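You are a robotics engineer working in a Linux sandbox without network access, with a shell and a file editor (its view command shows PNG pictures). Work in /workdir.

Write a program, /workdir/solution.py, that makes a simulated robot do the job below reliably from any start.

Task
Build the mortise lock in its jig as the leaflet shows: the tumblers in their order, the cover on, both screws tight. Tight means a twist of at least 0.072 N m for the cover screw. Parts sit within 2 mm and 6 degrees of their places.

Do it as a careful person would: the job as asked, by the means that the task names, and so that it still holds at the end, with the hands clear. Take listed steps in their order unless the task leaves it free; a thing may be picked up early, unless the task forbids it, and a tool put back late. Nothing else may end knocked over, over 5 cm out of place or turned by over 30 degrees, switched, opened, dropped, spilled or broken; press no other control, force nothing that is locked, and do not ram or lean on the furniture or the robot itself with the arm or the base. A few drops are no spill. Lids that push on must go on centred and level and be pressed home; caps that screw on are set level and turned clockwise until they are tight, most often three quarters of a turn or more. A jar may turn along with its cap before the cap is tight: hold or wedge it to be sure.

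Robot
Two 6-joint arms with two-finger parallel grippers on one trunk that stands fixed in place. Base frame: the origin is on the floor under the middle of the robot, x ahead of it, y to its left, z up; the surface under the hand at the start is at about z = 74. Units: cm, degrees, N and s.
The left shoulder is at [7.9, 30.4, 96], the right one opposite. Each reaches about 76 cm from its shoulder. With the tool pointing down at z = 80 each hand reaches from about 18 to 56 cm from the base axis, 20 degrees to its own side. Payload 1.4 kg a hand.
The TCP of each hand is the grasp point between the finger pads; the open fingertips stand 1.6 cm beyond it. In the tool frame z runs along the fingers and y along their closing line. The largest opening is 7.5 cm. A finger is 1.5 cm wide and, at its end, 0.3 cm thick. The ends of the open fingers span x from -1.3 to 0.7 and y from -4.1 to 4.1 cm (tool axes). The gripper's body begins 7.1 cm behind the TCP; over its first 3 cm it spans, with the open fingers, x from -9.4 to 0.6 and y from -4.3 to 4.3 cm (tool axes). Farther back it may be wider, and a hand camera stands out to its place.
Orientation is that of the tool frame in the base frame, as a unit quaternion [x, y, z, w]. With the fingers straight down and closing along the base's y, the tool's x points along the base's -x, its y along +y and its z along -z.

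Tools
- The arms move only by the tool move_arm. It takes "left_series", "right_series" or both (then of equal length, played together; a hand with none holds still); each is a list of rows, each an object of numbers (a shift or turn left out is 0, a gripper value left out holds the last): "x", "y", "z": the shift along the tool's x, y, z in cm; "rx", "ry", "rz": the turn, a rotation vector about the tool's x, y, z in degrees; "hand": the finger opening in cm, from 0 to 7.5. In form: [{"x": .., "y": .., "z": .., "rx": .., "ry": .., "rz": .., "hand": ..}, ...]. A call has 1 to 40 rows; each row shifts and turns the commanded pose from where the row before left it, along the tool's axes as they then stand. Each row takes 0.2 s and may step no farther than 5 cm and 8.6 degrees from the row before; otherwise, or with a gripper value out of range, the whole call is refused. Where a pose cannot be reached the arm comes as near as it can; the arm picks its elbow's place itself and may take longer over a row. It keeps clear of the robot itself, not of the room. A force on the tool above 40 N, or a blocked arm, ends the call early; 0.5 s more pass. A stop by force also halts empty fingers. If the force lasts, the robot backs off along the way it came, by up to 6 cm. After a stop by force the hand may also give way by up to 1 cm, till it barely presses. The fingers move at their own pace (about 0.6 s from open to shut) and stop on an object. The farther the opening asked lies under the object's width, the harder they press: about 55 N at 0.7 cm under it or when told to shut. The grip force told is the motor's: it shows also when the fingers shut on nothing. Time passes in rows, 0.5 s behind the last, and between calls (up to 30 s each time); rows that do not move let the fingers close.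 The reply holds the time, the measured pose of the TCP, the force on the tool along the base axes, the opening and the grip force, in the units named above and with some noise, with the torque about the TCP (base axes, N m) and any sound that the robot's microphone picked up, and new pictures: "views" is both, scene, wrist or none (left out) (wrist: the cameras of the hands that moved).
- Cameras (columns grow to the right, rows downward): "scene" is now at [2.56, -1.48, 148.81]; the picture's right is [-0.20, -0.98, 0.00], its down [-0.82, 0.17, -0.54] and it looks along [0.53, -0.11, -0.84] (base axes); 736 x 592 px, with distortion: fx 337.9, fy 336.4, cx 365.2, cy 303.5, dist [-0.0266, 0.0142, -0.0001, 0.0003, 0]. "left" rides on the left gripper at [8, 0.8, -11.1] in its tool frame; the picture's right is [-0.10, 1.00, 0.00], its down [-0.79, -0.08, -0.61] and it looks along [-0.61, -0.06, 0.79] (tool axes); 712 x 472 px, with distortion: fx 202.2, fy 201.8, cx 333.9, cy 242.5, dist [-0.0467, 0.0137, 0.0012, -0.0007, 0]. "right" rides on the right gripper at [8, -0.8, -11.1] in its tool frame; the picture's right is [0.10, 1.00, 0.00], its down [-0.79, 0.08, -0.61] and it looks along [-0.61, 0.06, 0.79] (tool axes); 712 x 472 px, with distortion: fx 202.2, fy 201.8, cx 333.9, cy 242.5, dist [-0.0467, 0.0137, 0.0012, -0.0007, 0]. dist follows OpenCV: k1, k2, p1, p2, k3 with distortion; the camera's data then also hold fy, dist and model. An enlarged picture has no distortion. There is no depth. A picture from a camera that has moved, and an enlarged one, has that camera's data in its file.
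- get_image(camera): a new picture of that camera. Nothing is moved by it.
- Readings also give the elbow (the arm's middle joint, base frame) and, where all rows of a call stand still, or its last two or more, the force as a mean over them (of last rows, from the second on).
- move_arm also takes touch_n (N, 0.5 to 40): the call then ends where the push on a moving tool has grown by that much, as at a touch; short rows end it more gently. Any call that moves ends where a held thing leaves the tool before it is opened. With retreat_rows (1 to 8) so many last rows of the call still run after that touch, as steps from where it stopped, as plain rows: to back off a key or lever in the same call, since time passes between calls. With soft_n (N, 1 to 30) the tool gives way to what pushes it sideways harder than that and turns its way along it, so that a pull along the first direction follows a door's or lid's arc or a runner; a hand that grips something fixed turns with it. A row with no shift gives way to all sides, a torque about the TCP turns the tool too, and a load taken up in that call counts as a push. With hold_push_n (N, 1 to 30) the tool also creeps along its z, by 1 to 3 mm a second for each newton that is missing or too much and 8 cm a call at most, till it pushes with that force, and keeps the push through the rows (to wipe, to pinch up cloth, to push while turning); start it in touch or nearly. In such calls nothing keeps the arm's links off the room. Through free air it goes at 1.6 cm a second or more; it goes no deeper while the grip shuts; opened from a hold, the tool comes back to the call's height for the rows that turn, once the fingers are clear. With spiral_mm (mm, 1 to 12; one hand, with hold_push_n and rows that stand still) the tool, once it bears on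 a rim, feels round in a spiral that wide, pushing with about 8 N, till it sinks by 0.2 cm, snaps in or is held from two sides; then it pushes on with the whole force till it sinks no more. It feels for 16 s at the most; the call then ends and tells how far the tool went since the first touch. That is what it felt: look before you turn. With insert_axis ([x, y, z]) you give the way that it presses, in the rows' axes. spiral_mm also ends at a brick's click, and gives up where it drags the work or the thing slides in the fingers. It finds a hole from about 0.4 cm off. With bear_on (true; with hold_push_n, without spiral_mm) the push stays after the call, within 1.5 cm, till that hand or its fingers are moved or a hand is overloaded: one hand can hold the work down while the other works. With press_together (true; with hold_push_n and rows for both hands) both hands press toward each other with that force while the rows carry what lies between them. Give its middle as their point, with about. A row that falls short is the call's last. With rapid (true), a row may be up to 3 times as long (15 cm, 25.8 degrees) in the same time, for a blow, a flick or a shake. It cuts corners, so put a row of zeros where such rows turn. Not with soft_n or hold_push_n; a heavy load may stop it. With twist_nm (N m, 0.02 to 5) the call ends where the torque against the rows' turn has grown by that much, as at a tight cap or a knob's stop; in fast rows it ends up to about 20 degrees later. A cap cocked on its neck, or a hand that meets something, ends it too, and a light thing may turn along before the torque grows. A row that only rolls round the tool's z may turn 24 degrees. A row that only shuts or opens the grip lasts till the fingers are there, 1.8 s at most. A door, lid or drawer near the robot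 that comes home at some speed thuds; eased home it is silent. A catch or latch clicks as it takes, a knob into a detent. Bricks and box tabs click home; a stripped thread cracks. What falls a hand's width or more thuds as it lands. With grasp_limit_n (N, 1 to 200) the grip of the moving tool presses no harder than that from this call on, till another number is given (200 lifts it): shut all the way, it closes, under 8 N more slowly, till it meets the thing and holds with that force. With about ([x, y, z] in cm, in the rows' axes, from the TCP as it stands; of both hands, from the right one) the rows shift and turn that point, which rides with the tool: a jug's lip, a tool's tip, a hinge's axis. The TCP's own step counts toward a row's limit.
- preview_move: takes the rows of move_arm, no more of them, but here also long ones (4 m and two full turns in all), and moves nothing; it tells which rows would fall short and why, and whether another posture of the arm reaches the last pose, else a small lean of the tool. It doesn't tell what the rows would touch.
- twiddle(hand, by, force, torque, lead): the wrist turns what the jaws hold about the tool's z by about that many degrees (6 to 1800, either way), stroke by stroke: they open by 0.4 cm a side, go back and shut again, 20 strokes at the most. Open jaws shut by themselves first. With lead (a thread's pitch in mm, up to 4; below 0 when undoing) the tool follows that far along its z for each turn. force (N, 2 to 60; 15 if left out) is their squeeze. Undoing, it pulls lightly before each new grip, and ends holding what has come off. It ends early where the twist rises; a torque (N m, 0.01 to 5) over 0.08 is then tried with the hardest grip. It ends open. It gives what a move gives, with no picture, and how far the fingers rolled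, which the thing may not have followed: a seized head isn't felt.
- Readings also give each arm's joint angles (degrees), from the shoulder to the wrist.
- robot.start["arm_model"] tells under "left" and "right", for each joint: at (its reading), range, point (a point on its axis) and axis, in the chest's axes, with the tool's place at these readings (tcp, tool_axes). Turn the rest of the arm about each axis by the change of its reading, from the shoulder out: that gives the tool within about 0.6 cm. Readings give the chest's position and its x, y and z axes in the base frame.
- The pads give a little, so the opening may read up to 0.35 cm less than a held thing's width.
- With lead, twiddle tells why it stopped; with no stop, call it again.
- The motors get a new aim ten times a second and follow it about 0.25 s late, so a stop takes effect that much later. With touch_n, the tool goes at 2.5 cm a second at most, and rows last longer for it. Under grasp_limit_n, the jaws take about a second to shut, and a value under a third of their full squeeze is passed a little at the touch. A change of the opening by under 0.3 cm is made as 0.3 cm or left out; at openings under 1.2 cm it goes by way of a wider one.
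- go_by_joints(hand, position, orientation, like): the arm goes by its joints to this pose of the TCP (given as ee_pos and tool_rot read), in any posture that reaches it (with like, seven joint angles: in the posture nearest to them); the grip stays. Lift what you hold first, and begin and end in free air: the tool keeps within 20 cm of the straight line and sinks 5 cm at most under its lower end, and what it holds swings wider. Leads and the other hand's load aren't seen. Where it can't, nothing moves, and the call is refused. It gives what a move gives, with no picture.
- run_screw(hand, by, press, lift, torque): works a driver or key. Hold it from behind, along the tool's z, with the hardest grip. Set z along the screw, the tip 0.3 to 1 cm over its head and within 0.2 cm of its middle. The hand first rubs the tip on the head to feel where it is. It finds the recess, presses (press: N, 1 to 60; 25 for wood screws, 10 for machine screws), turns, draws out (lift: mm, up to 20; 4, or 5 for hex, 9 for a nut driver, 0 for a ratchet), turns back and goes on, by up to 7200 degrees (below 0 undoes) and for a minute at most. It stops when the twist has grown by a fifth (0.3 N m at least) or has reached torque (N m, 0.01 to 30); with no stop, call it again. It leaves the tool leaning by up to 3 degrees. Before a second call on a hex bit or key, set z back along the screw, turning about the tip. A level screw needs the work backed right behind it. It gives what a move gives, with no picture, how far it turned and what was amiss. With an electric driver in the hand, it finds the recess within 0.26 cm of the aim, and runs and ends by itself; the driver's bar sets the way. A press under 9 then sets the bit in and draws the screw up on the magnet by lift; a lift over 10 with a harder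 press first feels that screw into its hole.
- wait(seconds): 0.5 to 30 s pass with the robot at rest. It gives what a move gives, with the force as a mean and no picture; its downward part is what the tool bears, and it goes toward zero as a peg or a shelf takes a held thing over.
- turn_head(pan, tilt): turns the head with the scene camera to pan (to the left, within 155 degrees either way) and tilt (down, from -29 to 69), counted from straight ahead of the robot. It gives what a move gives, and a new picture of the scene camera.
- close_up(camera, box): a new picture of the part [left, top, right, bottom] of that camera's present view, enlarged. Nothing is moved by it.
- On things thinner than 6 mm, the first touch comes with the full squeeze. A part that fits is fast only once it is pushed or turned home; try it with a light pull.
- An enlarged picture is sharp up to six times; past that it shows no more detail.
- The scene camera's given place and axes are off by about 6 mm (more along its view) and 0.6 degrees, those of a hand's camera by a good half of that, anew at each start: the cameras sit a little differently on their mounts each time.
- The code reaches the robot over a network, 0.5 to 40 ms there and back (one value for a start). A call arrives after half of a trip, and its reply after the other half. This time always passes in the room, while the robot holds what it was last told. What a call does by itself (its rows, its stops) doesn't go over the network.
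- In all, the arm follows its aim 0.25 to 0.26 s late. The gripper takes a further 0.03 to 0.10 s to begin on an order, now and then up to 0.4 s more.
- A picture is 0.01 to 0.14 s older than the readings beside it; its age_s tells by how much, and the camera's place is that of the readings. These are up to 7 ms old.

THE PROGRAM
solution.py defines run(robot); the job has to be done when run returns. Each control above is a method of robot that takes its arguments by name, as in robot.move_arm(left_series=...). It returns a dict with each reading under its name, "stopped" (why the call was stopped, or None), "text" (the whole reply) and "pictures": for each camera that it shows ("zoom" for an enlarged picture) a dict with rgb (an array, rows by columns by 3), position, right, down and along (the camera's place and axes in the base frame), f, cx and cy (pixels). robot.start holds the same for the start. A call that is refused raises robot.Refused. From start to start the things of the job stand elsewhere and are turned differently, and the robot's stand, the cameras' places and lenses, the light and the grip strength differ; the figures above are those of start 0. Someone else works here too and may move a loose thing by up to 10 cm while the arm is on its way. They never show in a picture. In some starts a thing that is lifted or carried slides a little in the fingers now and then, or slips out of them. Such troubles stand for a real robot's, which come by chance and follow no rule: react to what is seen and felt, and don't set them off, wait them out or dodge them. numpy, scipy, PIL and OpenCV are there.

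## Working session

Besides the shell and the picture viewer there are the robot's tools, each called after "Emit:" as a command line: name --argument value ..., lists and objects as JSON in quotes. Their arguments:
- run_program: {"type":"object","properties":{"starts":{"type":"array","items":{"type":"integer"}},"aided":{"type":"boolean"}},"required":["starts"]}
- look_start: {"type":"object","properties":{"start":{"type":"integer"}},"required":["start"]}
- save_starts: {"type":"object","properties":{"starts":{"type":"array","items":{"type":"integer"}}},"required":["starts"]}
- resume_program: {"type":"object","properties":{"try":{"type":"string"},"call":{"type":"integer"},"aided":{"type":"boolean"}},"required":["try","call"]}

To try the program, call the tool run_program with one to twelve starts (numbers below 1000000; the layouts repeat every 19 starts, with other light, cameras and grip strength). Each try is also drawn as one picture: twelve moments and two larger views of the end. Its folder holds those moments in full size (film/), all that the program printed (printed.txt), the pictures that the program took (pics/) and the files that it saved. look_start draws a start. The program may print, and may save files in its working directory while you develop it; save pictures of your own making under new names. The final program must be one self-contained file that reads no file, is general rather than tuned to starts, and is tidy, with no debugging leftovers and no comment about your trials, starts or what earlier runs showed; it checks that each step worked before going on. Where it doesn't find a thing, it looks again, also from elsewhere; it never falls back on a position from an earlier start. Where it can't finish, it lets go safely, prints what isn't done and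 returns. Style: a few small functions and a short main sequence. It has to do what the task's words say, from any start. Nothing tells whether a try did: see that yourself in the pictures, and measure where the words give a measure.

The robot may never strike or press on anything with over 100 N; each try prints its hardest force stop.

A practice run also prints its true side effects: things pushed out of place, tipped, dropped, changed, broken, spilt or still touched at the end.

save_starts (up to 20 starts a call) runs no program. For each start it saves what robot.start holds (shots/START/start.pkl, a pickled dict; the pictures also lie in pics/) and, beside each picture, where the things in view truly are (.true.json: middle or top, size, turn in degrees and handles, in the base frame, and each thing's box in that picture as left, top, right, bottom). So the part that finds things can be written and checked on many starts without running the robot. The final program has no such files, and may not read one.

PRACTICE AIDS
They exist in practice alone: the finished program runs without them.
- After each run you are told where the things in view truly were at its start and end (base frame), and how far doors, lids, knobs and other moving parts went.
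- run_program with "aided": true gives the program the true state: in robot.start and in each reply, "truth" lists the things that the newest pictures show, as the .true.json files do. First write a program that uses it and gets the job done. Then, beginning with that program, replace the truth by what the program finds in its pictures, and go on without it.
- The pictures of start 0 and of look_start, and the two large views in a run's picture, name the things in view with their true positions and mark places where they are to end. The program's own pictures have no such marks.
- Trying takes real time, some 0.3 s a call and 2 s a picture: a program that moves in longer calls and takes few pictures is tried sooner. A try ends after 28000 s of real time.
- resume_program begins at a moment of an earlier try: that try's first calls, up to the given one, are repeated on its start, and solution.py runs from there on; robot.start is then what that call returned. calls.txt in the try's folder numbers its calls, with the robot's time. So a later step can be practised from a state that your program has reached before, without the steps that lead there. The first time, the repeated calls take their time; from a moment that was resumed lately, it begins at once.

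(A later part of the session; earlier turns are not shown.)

View /workdir/runs/074_start228/film.png

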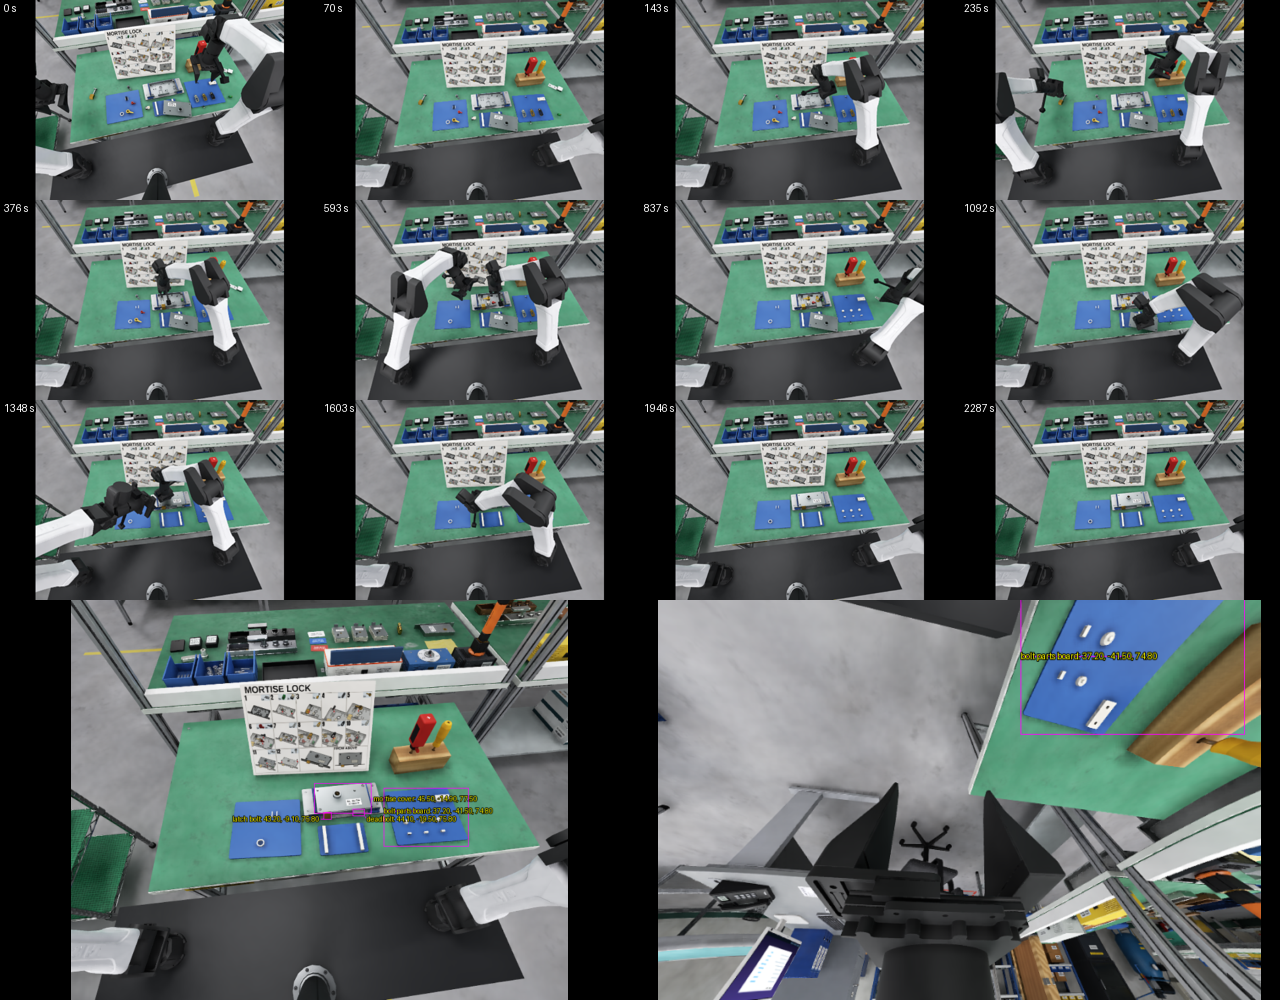

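```bash
cd /workdir/dev; wc -l v_*.py; cat v_job.py
```

```text
   216 v_arm.py
    37 v_case.py
   200 v_cell.py
    74 v_chain.py
   191 v_drive.py
   421 v_geom.py
   522 v_hand.py
   130 v_job.py
   129 v_kit.py
    71 v_parts.py
   246 v_scene.py
  2237 total


# ---------------------------------------------------------------- the job

def holder(cell, part):
    """The arm that has a part in its fingers, if any. One that has slipped out over the lock is looked for there."""
    for arm in cell.arms:
        if arm.load:
            arm.grip(0, part.squeeze)
            if arm.width > 0.2:
                return arm
            print('The %s has slipped out.' % part.name)
            point, arm.load, part.tumbled = load_view(arm)[0], [], len(part.bases) > 1
            arm.lift(HOVER, hand=4)
            if cell.over_lock(point):
                spot(cell, arm, part, np.r_[point[:2], cell.lock[2, 3] + 1], 5)


def deliver(cell, arm, part, goal):
    """Take the held part to a seat or a place on the bench; with no goal, anywhere that is free."""
    if goal is None:
        set_aside(cell, arm, part)
    elif cell.over_lock(goal[:3, 3]):
        put_in(cell, arm, part, goal)
    else:
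        put_down(cell, arm, part, goal)


def shift_part(cell, part, choose):
    """Carry a part once, as choose plans it. One that a setback has left in the fingers gets a second chance at its goal."""
    arm = holder(cell, part)
    if arm:
        goal, part.goal = part.goal, None
        return deliver(cell, arm, part, goal)
    if part.pose is None:
        search_for(cell, part)
    plan = not part.done and approach(cell, part, choose)
    if plan:
        arm, G, width, goal = plan
        grasp(cell, arm, part, G, width, goal)
        deliver(cell, arm, part, part.goal)


def uncover(cell):
    """Lay the cover elsewhere if it lies on other parts, or may be hiding a tumbler."""
    cover, others = cell.cover, [p for p in cell.parts if p is not cell.cover and p.shape is not SCREW]
    if cover.pose is None or any(clearance([(COVER, cover.pose)], carry(p.pose, p.shape.points)) < 1.5 if p.pose is not None
                                 else p.raised for p in others):
        shift_part(cell, cover, choose_relay)
        take_stock(cell)


def fit_part(cell, part):
    """Take a part to its seat, by way of better places on the bench where no one grasp serves.

    If it will not go in, the part before it may have shifted; that one is looked at again, and set right.
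    """
    before = cell.parts[max(cell.parts.index(part) - 1, 0)]
    for _ in range(7):
        if part.jams > 1 and not any(arm.load for arm in cell.arms):
            part.jams, before.done = 0, False
        shift_part(cell, part if before.done else before, choose_move)
        if part.done:
            return
    raise Setback('the %s cannot be taken in a way that suits its seat' % part.name)


def drive_screws(cell):
    """Take the driver, tighten both screws with it, and put it back."""
    arm = holder(cell, cell.driver) or take_driver(cell)
    loose = [screw for screw in cell.screws if not screw.tight and screw.presses <= PRESSES]
    if loose and cell.driver.origin is not None:
        draw_out(cell, arm)
    for screw in loose:
        tighten(cell, arm, screw)
    put_driver_back(cell, arm)
    if any(not screw.tight and screw.presses <= PRESSES for screw in loose):
        raise Setback('the driver has turned in the fingers')


def persist(cell, step, *subject):
    """Go through a step, and take it up again after each setback, a few times over."""
    for left in range(11, -1, -1):
        try:
            step(cell, *subject)
            break
        except (Setback, cell.robot.Refused) as setback:
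            say(trace()) # DEBUG
            print('Setback:', setback)
            if not left:
                raise Setback(setback)
    for arm in cell.arms:
        arm.berth = BERTH


def stand_down(cell):
    """Put down whatever a hand still holds, and move the hands clear."""
    for arm in cell.arms:
        if arm.load and arm.width > 0.2:
            part = next(p for p in [*cell.parts, cell.driver] if p.shape is arm.load[0][0] and p.pose is None)
            put_driver_back(cell, arm) if part is cell.driver else set_aside(cell, arm, part)
        arm.load = []
    park(cell)


def run(robot):
    cell = Cell(robot)
    try:
        persist(cell, take_stock)
        for arm in cell.arms:
            persist(cell, calibrate, arm)
        mark('uncover') # DEBUG
        persist(cell, uncover)
        for part in cell.parts:
            mark(part.name) # DEBUG
            if part is cell.screws[0]:
                persist(cell, take_stock)
            persist(cell, fit_part, part)
        mark('driver') # DEBUG
        persist(cell, drive_screws)
    except Setback as setback:
        print('Giving up:', setback)
    except Exception: say(trace()) # DEBUG
    mark('end') # DEBUG
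    try:
        persist(cell, stand_down)
    except Setback as setback:
        print('The hands are not clear:', setback)
    undone = ['fit the ' + p.name for p in cell.parts if not p.done] + ['tighten the ' + s.name for s in cell.screws if not s.tight]
    print('Not done: ' + ', '.join(undone) if undone else 'The lock is built.')
```

```bash
cd /workdir/dev; cat v_hand.py
```

```text
# ---------------------------------------------------------------- picking up

HOVER = 3.5  # how high above a grasp the hand arrives and leaves
RISKY = 10  # what it takes off the ease of a grasp if the camera is blind there, or another part may be brushed
LEANS = [np.eye(4)] + [turn(z=a) @ turn(x=lean) @ turn(z=-a) for lean in (10, 20) for a in range(0, 360, 45)]
LEANS += [turn(z=-10), turn(z=10)]


def ease(cell, arm, part, poses, G, widths):
    """How roomy and easy grasps on a part at these poses are for the arm; -inf where they won't do."""
    ground = carry(poses, part.shape.points)[..., 2].min(initial=np.inf) - part.raised
    layout = (poses @ G).shape[:-2]
    tools, widths = (poses @ G).reshape(-1, 4, 4), np.broadcast_to(widths, layout).ravel()
    q, merit, i = np.full((len(tools), 6), np.nan), np.full(len(tools), -np.inf), tools[:, 2, 2] < (0.1 if part.shape is DRIVER else -0.25)
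    if i.any():
        q[i] = arm.joints_for(tools[i])
    i = np.flatnonzero(np.isfinite(q).all(1))
    if len(i):
        high = arm.joints_for(shift(z=max(HOVER, part.entry + 1.2)) @ tools[i], q[i])
        balls, obstacles = arm.balls(q[i], widths[i], False), cell.obstacles(part, ground)
        thin = balls[0, :, 3] < 0.5
        fingers, rest = clearance(obstacles, balls[:, thin], 0.35), clearance(obstacles, balls[:, ~thin], 2.5)
        strain = sum((1 - np.minimum(p - arm.chain.low, arm.chain.high - p) / 12).clip(0).sum(1) for p in (q[i], high))
        strain += (75 - q[i, 2]).clip(0) / 12  # a stretched arm lands less surely
        loose = [(p.shape, p.pose) for p in cell.parts if p is not part and p.pose is not None and not p.done]
        strain += RISKY * (clearance(loose, balls, 1.3) < 1.2)
        fits = (fingers > -0.06 - part.leeway) & (rest > 0) & np.isfinite(strain)
        merit[i] = np.where(fits, 5 * fingers + 0.8 * rest - strain - 2 * tools[i, 2, 2], -np.inf)
    return merit.reshape(layout)


def ease_of_taking(cell, arm, part):
    """ease for each grasp of a part where it lies: more if the hand already hovers over it, less if its like has failed."""
    G, widths, ranks = part.grasps
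    leaning = 0.6 * part.akin(inv(part.pose) @ shift(z=-HOVER) @ arm.tool()) - part.misgivings
    blind = cell.behind_stand(part.middle, shift(z=HOVER) @ part.pose @ G @ arm.eye)
    return ease(cell, arm, part, part.pose, G, widths + part.opening) - 0.5 * ranks + leaning - RISKY * blind


def ease_of_seating(cell, arm, part):
    """ease for each grasp of a part at the seat that suits it best."""
    G, widths, ranks = part.grasps
    merit, i = np.full(len(G), -np.inf), ranks < SPARE
    merit[i] = ease(cell, arm, part, cell.seats(part)[:, None], G[i], widths[i] + 0.4).max(0)
    return merit - part.misgivings


def choose_grasp(cell, part, goals, least=-np.inf, spare=False):
    """The best arm, grasp, width and goal for taking a part from where it lies to a goal of at least that ease; or None."""
    G, widths, ranks = part.grasps
    best, plan, eases = -np.inf, None, np.array([ease_of_taking(cell, arm, part) for arm in cell.arms])
    allowed = (spare | (ranks < SPARE)) & part.from_above(goals[0]) & ((eases > eases.max() - RISKY + 2) | (least == -np.inf))
    for arm, here in zip(cell.arms, np.where(allowed, eases, -np.inf)):
        i = np.argsort(-here)[:min(np.isfinite(here).sum(), 4000 // len(goals))]
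        there = ease(cell, arm, part, goals[:, None], G[i], widths[i] + 0.4) - part.misgivings[i] if len(i) else here[:1]
        merit = np.where(there > least, there + here[i], -np.inf) if len(i) else there
        if merit.max() > best:
            goal, k = np.unravel_index(merit.argmax(), merit.shape)
            best, plan = merit.max(), (arm, G[i[k]], widths[i[k]], goals[goal])
    return plan


def free_places(cell, part, down):
    """Poses in which a part would lie on the bare mat with that direction down, in no order."""
    low, high = part.shape.corners.min(0), part.shape.corners.max(0)
    footprint = np.array([(*p, 0) for p in product(*np.linspace(low, high, 7).T[:2], (low[2], high[2]))])
    bare = cv2.distanceTransform(cv2.medianBlur(cell.top.colours['mat'].astype(np.uint8), 3), cv2.DIST_L2, 3)
    attitudes = np.array([lying(part.shape, turn(z=yaw) @ standing_on(down / norm(down)), 0, 0, TABLE) for yaw in range(0, 360, 20)])
    poses = np.vstack([shift(x, y) @ attitudes for x, y in product(range(24, 60, 3), range(-66, 56, 3))])
    poses = np.random.default_rng(len(part.flops)).permutation(poses)[:4000]
    spots = carry(poses, footprint)
    pixels = cell.top.pixels(spots[..., :3]).clip(0, cell.top.size - 1).astype(int)
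    even = bare[pixels[..., 1], pixels[..., 0]].min(1) > 2.2 * cell.top.scale(cell.lock[:3, 3])
    return poses[even][clearance(cell.things(but=part), spots[even], 4.0) > 3]


def choose_stopover(cell, part, places, worths):
    """Like choose_grasp, with a place from which the part can best be taken on; worths rates each arm's grasps for that."""
    G, widths, _ = part.grasps
    places = places[:400]
    onward = np.full(len(places), -np.inf)
    for arm, worth in zip(cell.arms, worths):
        if np.isfinite(worth).any() and len(places):
            i = np.random.default_rng(0).choice(np.flatnonzero(np.isfinite(worth)), (len(places), 10))
            onward = np.maximum(onward, (worth[i] + ease(cell, arm, part, places[:, None], G[i], widths[i] + part.opening)).max(1))
    order = np.argsort(-onward)[:np.isfinite(onward).sum()]
    return next(filter(None, (choose_grasp(cell, part, places[order[k:k + 15]], spare=True) for k in range(0, len(order), 15))), None)


def choose_relay(cell, part, least=-np.inf):
    """A move to a place on the bench from which the part can be taken to a seat with at least that ease."""
    eases = np.array([ease_of_seating(cell, arm, part) for arm in cell.arms])
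    worths = np.where(eases > least + 0.2, 2 * eases - part.grasps[2], -np.inf)
    return choose_stopover(cell, part, free_places(cell, part, part.bases[0]), worths)


def choose_righting(cell, part):
    """A move that lets a part that has tumbled tip onto a better base, or else brings it to where that can be done."""
    (G, widths, _), now = part.grasps, -part.pose[2, :3]
    downs = [base + lean * now for lean, base in product((0.25, 0.5), part.bases) if base[2] < now[2] - 0.5 and base @ now > -0.55]
    downs = downs or [apply(turn(z=side), (1, 0, lean)) for lean, side in product((-0.35, -0.18), range(0, 360, 90))]
    stopovers, worths = free_places(cell, part, now), np.full((2, len(G)), -np.inf)
    choices = [places[np.abs(places[:, 1, 3] - cell.seats(part)[0, 1, 3]) < far][:60]
               for places in (free_places(cell, part, down) for down in downs) for far in (25, np.inf)]
    for places in filter(len, choices[::2] + choices[1::2]):
        plan = choose_grasp(cell, part, places, spare=True)
        if plan:
            return plan
        i = part.from_above(places[0]) & part.from_above(lying(part.shape, part.pose, 0, 0, TABLE))
        for arm, worth in zip(cell.arms * int(i.any()), worths):
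            worth[i] = np.maximum(worth[i], ease(cell, arm, part, places[:, None], G[i], widths[i] + 0.4).max(0))
    return choose_stopover(cell, part, stopovers, worths) or cell.over_lock(part.middle) and choose_grasp(cell, part, stopovers[:60], spare=True)


def choose_move(cell, part):
    """The next move that brings a part towards a seat. A detour over the bench is worth it for an easier hold there."""
    if not part.upright:
        return choose_righting(cell, part)
    best = max(ease_of_seating(cell, arm, part).max() for arm in cell.arms)
    for least in best - 1.7, best - 3.2, -np.inf:
        plan = choose_grasp(cell, part, cell.seats(part), least) or choose_relay(cell, part, least)
        if plan:
            return plan


def refine(views, shape, T, frame, slack, blockers, reach=0.3, turns=(np.eye(4),)):
    """A shape's pose near T, or near a turn of it, that fits the views best; and how well it does."""
    M, quality = locate(views, [(shape, T)], frame, slack, blockers, reach, turns, 6)
    return M @ T, quality


def best_guess(views, shape, guesses, slack, blockers, turns, least):
    """Of the poses refined from several guesses, the one that accounts for the most edges; None if it fits less well than least."""
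    def merit(T, quality):
        return (quality - 0.45) * sum(len(visible_edges(view, [(shape, T)], blockers)[0]) for view in views)
    fits = [refine(views, shape, T, shift(*apply(T, shape.middle)), slack, blockers, turns=turns) for T in guesses]
    T, quality = max(fits, default=(None, 0), key=lambda f: merit(*f))
    return T if quality > least else None


def guess_by_colour(cell, view, part, point, radius, level):
    """The few likeliest poses of a part within radius of a point in a hand camera's view."""
    (x, y, _), r = point, radius + 2
    top = overhead([view], x - r, x + r, y - r, y + r, np.clip(150 / radius, 14, 35))
    masks = {name: mask & top.rgb.any(2) for name, mask in top.colours.items()}
    others = [*cell.arms[0].hand()[:2], *cell.arms[1].hand()[:2], *cell.things(but=part), *cell.rests * (part.shape is SCREW)]
    masks = without(top, masks, [(shape, T) for shape, T in others if norm(T[:2, 3] - point[:2]) < r + 60] + [OUT_OF_REACH])
    found = sightings(top, masks, part, level, part.tumbled)
    if not part.tumbled and not (found and found[0][0] > SURE):
        found = sightings(top, masks, part, level, True)
    say('  guesses',['%.2f'%f[0] for f in found[:5]]) # DEBUG
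    return [T for score, T in found[:4] if score > max(found[0][0] - 0.2, LIKELY)]


def grounded(cell, view, shape, T):
    """A lying shape's pose, moved along the line of sight till it rests on the mat or on a board."""
    middle = apply(T, shape.middle)
    x, y = cell.top.pixels(middle).astype(int).clip(20)
    level = TABLE if cell.top.colours['mat'][y - 20:y + 20, x - 20:x + 20].sum() > 600 else BOARD
    return shift(*view.on_level(view.pixels(middle), middle[2] + level - apply(T, shape.corners)[:, 2].min()) - middle) @ T


def ledges(view, point):
    """The stretch of blue board that a close look shows near a point, as a list of placed shapes."""
    blue = cv2.morphologyEx(view.colours['blue'].astype(np.uint8), cv2.MORPH_OPEN, brush(view, point, 0.15))
    spots = cloud_of_shifts(3, 0.08, (TABLE, BOARD)) + point * [1, 1, 0]
    x, y = view.pixels(spots).astype(int).clip(0, view.size - 1).T
    solid = spots[blue[y, x].reshape(-1, 2).all(1).repeat(2)]
    return [(Shape(solid[ConvexHull(solid).vertices]), np.eye(4))] if len(solid) > 200 else []


def inspect(cell, arm, part, guess):
    """Fit a round part to a close look at a guess. Returns the pose, rated by the coils or thread in it; 0 if it has none."""
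    view = arm.look(apply(guess, part.shape.middle), 3.5)
    T = grounded(cell, view, part.shape, guess)  # the lean and the height of a round thing cannot be told from one side
    middle = apply(T, part.shape.middle)
    T, quality = refine([view], part.looks, T, shift(*middle), (1, 1, 0.02, 0.5, 0.5, 10), arm.hand())
    ribs = (ribbing(view, brush(view, middle, 0.2))[paint(view, part.looks, T) > 0] - 0.26).sum() / view.scale(middle) ** 2
    say('  ribs %.2f'%ribs) # DEBUG
    return (ribs + 0.3 * quality) * (ribs > 0 and quality > 0.42), T, view


def spot_on_bench(cell, arm, part, point, reach):
    """A part's pose within reach of a point on the bench, or None. The longer it is sought, the less well it need fit."""
    view = arm.look(point, part.shape.radius + reach)
    guesses = guess_by_colour(cell, view, part, point, part.shape.radius + reach, part.level)
    if guesses and part.pose is not None and alike(part.shape, part.pose, guesses[0], 2, 181) and not alike(part.shape, part.pose, guesses[0], 2, 15):
        guesses.append(shift(*apply(guesses[0], part.shape.middle) - part.middle) @ part.pose)
    if part.shape in ROUND:
        rating, T, view = max((inspect(cell, arm, part, T) for T in guesses), default=(0, None, view), key=lambda f: f[0])
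        part.ledges = ledges(view, T[:3, 3]) if rating and part.decoys else []
        return T if rating else None
    for guesses, least in (guesses, max(0.72 - 0.1 * len(part.decoys), 0.5)), ([part.pose] * (part.pose is not None), 0.74):
        T = best_guess([view], part.shape, guesses, (1, 1, 0.3, 6, 6, 10), arm.hand(), LEANS, least)
        if T is not None:
            return T


def spot_in_lock(cell, arm, part, point, reach):
    """A part's pose within reach of a point in or at the lock, as both cameras see it, or None."""
    point, reach, shape = np.r_[point[:2], cell.lock[2, 3] + 1], min(reach, 6), part.shape
    post_observer(cell, arm, arm.q, point + box(-1, 1, -1, 1, 0, 1))
    views = watch(cell, watchers(arm, shape), point, shape.radius + reach)
    guesses, known = [cell.seats(part)[0], *[part.pose] * (part.pose is not None)], cell.blockers(but=part)
    clues = Clues(views, shape, point, known)
    if shape is COVER:
        guesses.append(refine(views, COVER, guesses[0], guesses[0], (1, 1, 0.5, 8, 8, 10), known, reach, turned(most=48, step=6))[0])
        T = best_guess(views, COVER, guesses, (1, 1, 0.5, 8, 8, 10), known, LEANS, 0.6)
        return T if T is not None and clues.best(T)[0] > 3 else None  # the open case has much the same outline
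    if shape is SPRING and clues.best(guesses[0], cloud_of_shifts(0.1, 0.05, (-0.1, 0, 0.1, 0.2)))[0] > 3.5:
        return guesses[0]

    def rated(poses):
        fits = [refine(views, shape, T, shift(*apply(T, shape.middle)), (0.2, 0.2, 0.2, 4, 4, 4), known, 0.1) for T in poses]
        return [(quality + 0.015 * clues.best(T)[0] - 0.03 * sum(alike(shape, T, U, 1, 30) for U in part.decoys), T)
                for T, quality in fits if quality > 0.62 and clues.allow(T) and rests_on(cell.obstacles(part), shape, T)]
    found = rated(guesses + [around(shape, guesses[0], lean) for lean in LEANS[9:17]] + rummage(clues, point, reach))
    for rolls in [turn(*axis) for axis in 180 * np.eye(3)], LEANS[1:9]:
        found += rated([T @ around(shape, np.eye(4), roll) for T, roll in product(leaders(shape, found, 2, 0.7, 20), rolls)])
    say('  rummaged',np.sort([f[0] for f in found])[::-1][:4]) # DEBUG
    FOUND[:]=found # DEBUG
    merit, T = max(found, default=(0, None), key=lambda f: f[0])
    if merit > (0.9 if shape is SPRING else 0.8):
        return T


FOUND=[] # DEBUG
def spot(cell, arm, part, point, reach):
    """Look for a part within reach of a point. Notes its pose, and tells whether it is there."""
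    T = (spot_in_lock if cell.over_lock(point) else spot_on_bench)(cell, arm, part, point, reach)
    if T is not None:
        part.pose = part.unrolled(T)
        part.tumbled |= not part.upright
        note_if_seated(cell, part)
    return T is not None


def look_down_on(cell, point):
    """Bring the nearer hand's camera over a point; returns its arm, or None if there is no room."""
    arm = cell.arms[int(point[1] < 0)]
    q = viewpoints(cell, arm, point, (20, 26), 2.0, arm.other.body(arm.other.parked))
    if len(q):
        sights = (arm.tool(q) @ arm.eye)[:, :3, 3] - point
        travel(cell, arm, q[np.argmin(np.linalg.norm(sights[:, :2], axis=1))], hand=7.5)
        return arm


def search_for(cell, part):
    """Look for a part with the head, then with the hands: in the lock, if it may have got there, and all over the bench.

    After two false trails, what the head makes out only vaguely comes last.
    """
    take_stock(cell)
    hunch, handled = part.pose, any(p.shape is part.shape and p.origin is not None for p in cell.parts)
    part.pose = None if part.vague and len(part.decoys) > 1 else hunch
    bench = np.roll([(x, y, BOARD) for y in range(-55, 46, 20) for x in (21, 40, 58)], 7 * len(part.decoys), 0)
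    for point in [*apply(cell.lock, [(0, -5.5, 0), (0, 5.5, 0)])] * handled + [*bench]:
        arm = part.pose is None and look_down_on(cell, point)
        if arm:
            spot(cell, arm, part, point, 11)
    part.pose = hunch if part.pose is None else part.pose
    if part.pose is None:
        raise Setback('the %s is not to be seen' % part.name)


def lookout(cell, arm, part, G):
    """Joint angles from which to look at a part before a grasp. A round one is seen from higher up, where there is room."""
    tool = shift(z=HOVER) @ part.pose @ G
    rise = np.clip(12.5 - (tool @ arm.eye - part.pose)[2, 3], 0, 4.8) * (part.shape in ROUND)
    low, high = arm.joints_for(np.array([tool, shift(z=rise) @ tool]))
    return high if np.isfinite(high).all() and roomy(cell, arm, high, [], 1) else low


def approach(cell, part, choose):
    """Bring a hand over a loose part, looking until the plan that choose makes for it is settled. Returns that plan."""
    plan, planned_for, seen, trouble = None, None, False, 'cannot be made out'
    for looks in range(7):
        if looks < 2 or not plan or not alike(part.shape, planned_for, part.pose, 1, 10):
            plan, planned_for = choose(cell, part), part.pose
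        if plan:
            arm, G, width, _ = plan
            hover = lookout(cell, arm, part, G)
            if seen and alike(PALM, arm.tool(hover), arm.tool(), 4, 20):
                return plan
            try:
                travel(cell, arm, hover, hand=min(width + 4, 7.5))
            except Setback:
                part.flops.append(G)
                raise
        elif seen and part.leeway < 0.4:
            part.leeway += 0.15
            continue
        else:
            arm = not seen and look_down_on(cell, part.middle)
        seen = arm and any(spot(cell, arm, part, part.middle, reach) for reach in (2.5, 11))
        if part.done:
            return None
        if not seen:
            trouble = 'is not where it was' if arm else 'cannot be reached'
            break
    part.decoys, part.pose = part.decoys + [part.pose], None
    raise Setback('the %s %s' % (part.name, trouble))


def feel_for_screw(arm, part, G):
    """Touch the ground beside a screw, and put the screw on that level along the line on which it was seen."""
    head = apply(part.pose, [0, 0, 1.56])
    sight = head - (arm.tool() @ arm.eye)[:3, 3]
    arm.move(shift(z=1.0) @ part.pose @ G)
    arm.press(sink=1.9)
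    ground = min(apply(T, shape.corners)[:, 2].min() for shape, T in arm.hand()[:2]) - 0.05
    say('  ground',ground,head[2]) # DEBUG
    part.pose = shift(*sight * (ground + 0.42 - head[2]) / sight[2]) @ part.pose
    arm.move(shift(z=1.6) @ part.pose @ G)


def grasp(cell, arm, part, G, width, goal):
    """Close on a part from above and lift it. A screw that is caught askew is only good for laying down elsewhere."""
    depth = 0.05 if cell.over_lock(part.middle) else max(-part.dip - 0.12 * min(len(part.decoys), 2), -0.35)
    if part.shape is SCREW and not cell.over_lock(part.middle):
        feel_for_screw(arm, part, G)
    arm.move(shift(z=1.6) @ part.pose @ G, hand=width + part.opening)
    arm.settle(shift(z=1.4) @ part.pose @ G, 0.1, 0.3)
    for _ in range(3):
        arm.move(shift(z=depth) @ part.pose @ G)
        if depth - 0.14 < (arm.tool() - part.pose @ G)[2, 3] < 0.19:
            break
    say('  at grasp',((arm.tool()-part.pose@G)@PINCH)[:3,3]) # DEBUG
    arm.grip(0, part.squeeze)
    square = arm.width > max(width - 0.4, 0.15)
    if arm.width > width + 0.2 or not (square or part.shape is SCREW and arm.width > 0.2):
        part.flops, part.decoys = part.flops + [G], part.decoys + [part.pose]
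        arm.grip(max(width, arm.width) + part.opening)
        arm.lift(HOVER)
        raise Setback('the fingers did not close on the %s' % part.name)
    arm.load, part.origin, part.goal = [(part.shape, inv(G))], part.pose, goal if square else None
    part.pose, part.level, part.leeway, part.dip = None, TABLE + 0.25, 0, 0.25 if part.raised else part.dip
    part.ledges = []
    arm.lift(HOVER)
    if square:
        check_load(cell, arm, part, [arm.look(*load_view(arm))], turns=(0, -10, 10))


def load_view(arm):
    """The middle of what an arm holds, and the radius that takes it in."""
    (shape, held), = arm.load
    return apply(arm.tool() @ held, shape.middle), shape.radius + 0.6


def check_load(cell, arm, part, views, turns=(0,), slack=(0.15, 0.05, 0.15, 2, 5, 3)):
    """Note how the part now sits in the fingers, between which it may have swung round, and return its pose."""
    def fit_from(angles, slack):
        leans = [turn(*tool[:3, 1] * angle) for angle in angles]
        return refine(views, part.shape, tool @ arm.load[0][1], tool @ PINCH, slack, blockers, 0.4, leans)
    tool, blockers = arm.tool(), [(shape, T) for shape, T in cell.blockers() if shape is not part.shape or T is part.pose]
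    if part.shape is SPRING:  # its coils make its lean hard to see, more so from one side
        turns, slack = (0,), (*slack[:4], 0.5 if len(views) == 1 else 3, slack[5])
    T, quality = fit_from(turns, slack)
    if quality < 0.56 and part.shape not in (DRIVER, SPRING):
        swung = fit_from(range(-60, 61, 10), np.multiply(slack, (1, 1, 1, 1, 6, 1)))
        T, quality = swung if swung[1] > max(quality + 0.12, 0.6) else (T, quality)
    if quality < 0.3 + 0.1 * len(views) or arm.width < 0.2:
        raise Setback('the %s is not in the fingers' % part.name)
    arm.load = [(part.shape, inv(tool) @ T)]
    return T


# ---------------------------------------------------------------- putting in

def tool_for(arm, pose, height=0.0):
    """The tool pose that has the arm's load this high over a pose."""
    return shift(z=height) @ pose @ inv(arm.load[0][1])


def post_observer(cell, arm, q, marks, eye=None):
    """Bring the other camera to where it sees these points past the arm at q, from another side than eye or the arm's own."""
    other, point, body = arm.other, marks.mean(0), arm.body(q)
    options = viewpoints(cell, other, point, (17, 21, 26, 32, 39), 1.0, body + arm.body())
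    eyes = (other.tool(options) @ other.eye)[:, :3, 3]
    sights, own = eyes - point, ((arm.tool(q) @ arm.eye)[:3, 3] if eye is None else eye) - point
    seen = np.mean([~np.any([shape.hides(apply(inv(T), eyes), apply(inv(T), mark)) for shape, T in body[:7] + cell.things()], 0)
                    for mark in marks], 0)
    distance = np.linalg.norm(sights, axis=1)
    worth = seen * np.linalg.norm(np.cross(sights, own), axis=1) * (0.1 + (sights[:, 2] / distance).clip(0, 0.6)) / distance ** 1.7
    for margin, goal in product((2.5, 1.2), options[np.argsort(-worth * np.where((options == other.q).all(1), 1.25, 1))]):
        if (goal == other.q).all():
            return
        stops = route(cell, other, goal, arm.body(), margin)
        if stops is not None:
            return other.glide(*stops, hand=7.5)
    raise Setback('the %s camera finds no place to watch from' % other.side)


def watch(cell, arms, point, radius):
    """What these arms' cameras see of a place in the lock."""
    views = []
    for arm in arms:
        view, quality = view_of_lock(cell, arm, point, max(radius, 3.8))
        if quality < 0.5:
            view, quality = view_of_lock(cell, arm, point, max(radius, 6), 2.5)
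        if quality < 0.45:
            raise Setback('the %s camera has lost the lock' % arm.side)
        arm.nudge(view.pose @ inv(arm.eye))
        views.append(view)
    return views


def watchers(arm, shape):
    """The arms whose cameras see both the lock and a thing at this arm's hand; the cover hides the lock from its own."""
    return [arm.other] if shape is COVER else [arm, arm.other]


def sight_load(cell, arm, part):
    return check_load(cell, arm, part, watch(cell, watchers(arm, part.shape), *load_view(arm)))


def seated(part, T, seat, height, angle, share=1.0):
    """Whether a part at T is over its seat, within this height of it, this angle and this share of its blur."""
    miss = apply(T, part.shape.middle) - apply(seat, part.shape.middle)
    return norm(miss[:2]) < share * part.blur and -0.45 < miss[2] < height and norm(rotvec(T @ inv(seat))) < angle


def note_if_seated(cell, part):
    """Count a part that lies loose as done if its pose is that of its seat. A screw may still lean in its hole."""
    seat = min(cell.seats(part), key=lambda T: norm(rotvec(inv(T) @ part.pose)))
    if part.shape is SCREW:
        tip, head = apply(inv(seat) @ part.pose, [(0, 0, 0), RECESS])
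        done = norm(tip[:2]) < 0.3 and norm(head[:2]) < 0.5 and -0.5 < tip[2] < 0.5
    else:
        done = seated(part, part.pose, seat, 0.22, 12 if part.shape is SPRING else 5.5)
    say('  noted',done,as_six(inv(seat)@part.pose)) # DEBUG
    if done:
        part.pose, part.done = seat, True


def try_entry(cell, arm, part, seat, aim):
    """One go at lining the held part up, off its seat by aim, and pressing it in; where it hangs, it is pushed on sideways.

    Returns None once it is down, or else how far off centre it first came to rest.
    """
    if clearance(cell.obstacles(part), arm.balls(arm.reach(tool_for(arm, seat, part.drop)), loaded=False)) < -0.12:
        part.goal, part.jams = None, part.jams + 1
        raise Setback('the %s sits badly in the fingers' % part.name)
    target = shift(*aim) @ seat
    arm.settle(tool_for(arm, target, part.entry), 0.15, 0.2, above=0.35)
    sight_load(cell, arm, part)
    arm.settle(tool_for(arm, target, part.entry), 0.07, 0.17, above=0.35, tries=8)
    sink, height, aside, misses = (arm.tool() - tool_for(arm, seat, part.entry - 0.05))[2, 3], part.entry, np.zeros(2), []
    for _ in range(5):
        arm.press((tool_for(arm, target, max(height - 0.6, 0)), (*aside, -1)), (tool_for(arm, seat), (*aside, -part.push)), sink=sink)
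        T = sight_load(cell, arm, part)
        down, miss = seated(part, T, seat, part.drop, 20 if part.shape is SCREW else 10), (T - seat)[:3, 3]
        misses.append(miss[:2])
        if down and seated(part, T, seat, part.drop, 20, 0.6) or norm(miss[:2]) > 0.2 * part.push:
            break
        way = -0.23 * part.push * miss[:2] / max(norm(miss[:2]), 0.07)
        sink, height, aside = 0, miss[2], way + aside * (aside @ way > 0)
    if not down:
        arm.move(tool_for(arm, seat, part.entry + 1.0))
        return misses[0]


def lower_in(cell, arm, part, seat):
    """Bring the held part down into its seat, aiming a little against each miss."""
    aim = np.zeros(2)
    for _ in range(5):
        miss = try_entry(cell, arm, part, seat @ turn(z=part.twist), aim)
        if miss is None:
            return part.twist and arm.press((tool_for(arm, seat), (0, 0, -1)))
        aim = np.clip(aim - 0.08 * miss / max(norm(miss), 0.12), -0.2, 0.2)
    part.goal, part.jams = None, part.jams + 1
    raise Setback('the %s does not go in' % part.name)


def let_go(arm, part, opening):
    arm.follow([arm.q])
    arm.grip(arm.width + opening)
    part.pose, part.goal, arm.load = arm.tool() @ arm.load[0][1], None, []
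    arm.lift(HOVER)


def put_down(cell, arm, part, place):
    travel(cell, arm, arm.joints_for(tool_for(arm, place, HOVER), spare=3))
    arm.move(tool_for(arm, place, 0.5))
    arm.press((tool_for(arm, place), (0, 0, -1)), sink=0.7)
    let_go(arm, part, part.opening)
    part.level = apply(place, part.shape.corners)[:, 2].min()


def set_aside(cell, arm, part):
    """Lay the held part on a near free place: on its base or, unless it is a screw, as it hangs. Else where it came from."""
    held = arm.load[0][1]
    part.flops.append(inv(held))
    for height, down in product((0, 1.5), [part.bases[0], *[-(arm.tool() @ held)[2, :3]] * (part.shape is not SCREW)]):
        places = free_places(cell, part, down)
        merit = ease(cell, arm, part, shift(z=height) @ places, inv(held), arm.width + 0.4)
        if np.isfinite(merit).any():
            return put_down(cell, arm, part, places[np.argmax(merit - np.linalg.norm((places - arm.tool())[:, :3, 3], axis=1) / 20)])
    put_down(cell, arm, part, part.origin)


def put_in(cell, arm, part, seat):
    """Line the held part up over its seat under both cameras, lower it in, let go and check that it sits."""
    high, low = (arm.joints_for(tool_for(arm, seat, part.entry + h), spare=3) for h in (2.5, 0.3))
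    travel(cell, arm, high)
    marks = part.shape.corners[np.linspace(0, len(part.shape.corners) - 1, 12).astype(int)]
    post_observer(cell, arm, low, np.vstack([apply(shift(z=h) @ seat, marks) for h in (0.1, part.entry + 0.3)]))
    sight_load(cell, arm, part)
    lower_in(cell, arm, part, seat)
    let_go(arm, part, 0.6)
    if part.shape is not SPRING:  # its outline fits nearly anywhere in the case
        views = watch(cell, watchers(arm, part.shape), part.middle, part.shape.radius + 0.6)
        T, quality = refine(views, part.shape, seat, seat @ shift(*part.shape.middle), (0.2, 0.2, 0.2, 3, 3, 5), cell.blockers(but=part))
        if quality > 0.6:
            part.pose = T
            note_if_seated(cell, part)
    if not part.done and not spot(cell, arm, part, part.middle, 2.5):
        part.pose = None
    if not part.done:
        raise Setback('the %s does not sit right' % part.name)
```

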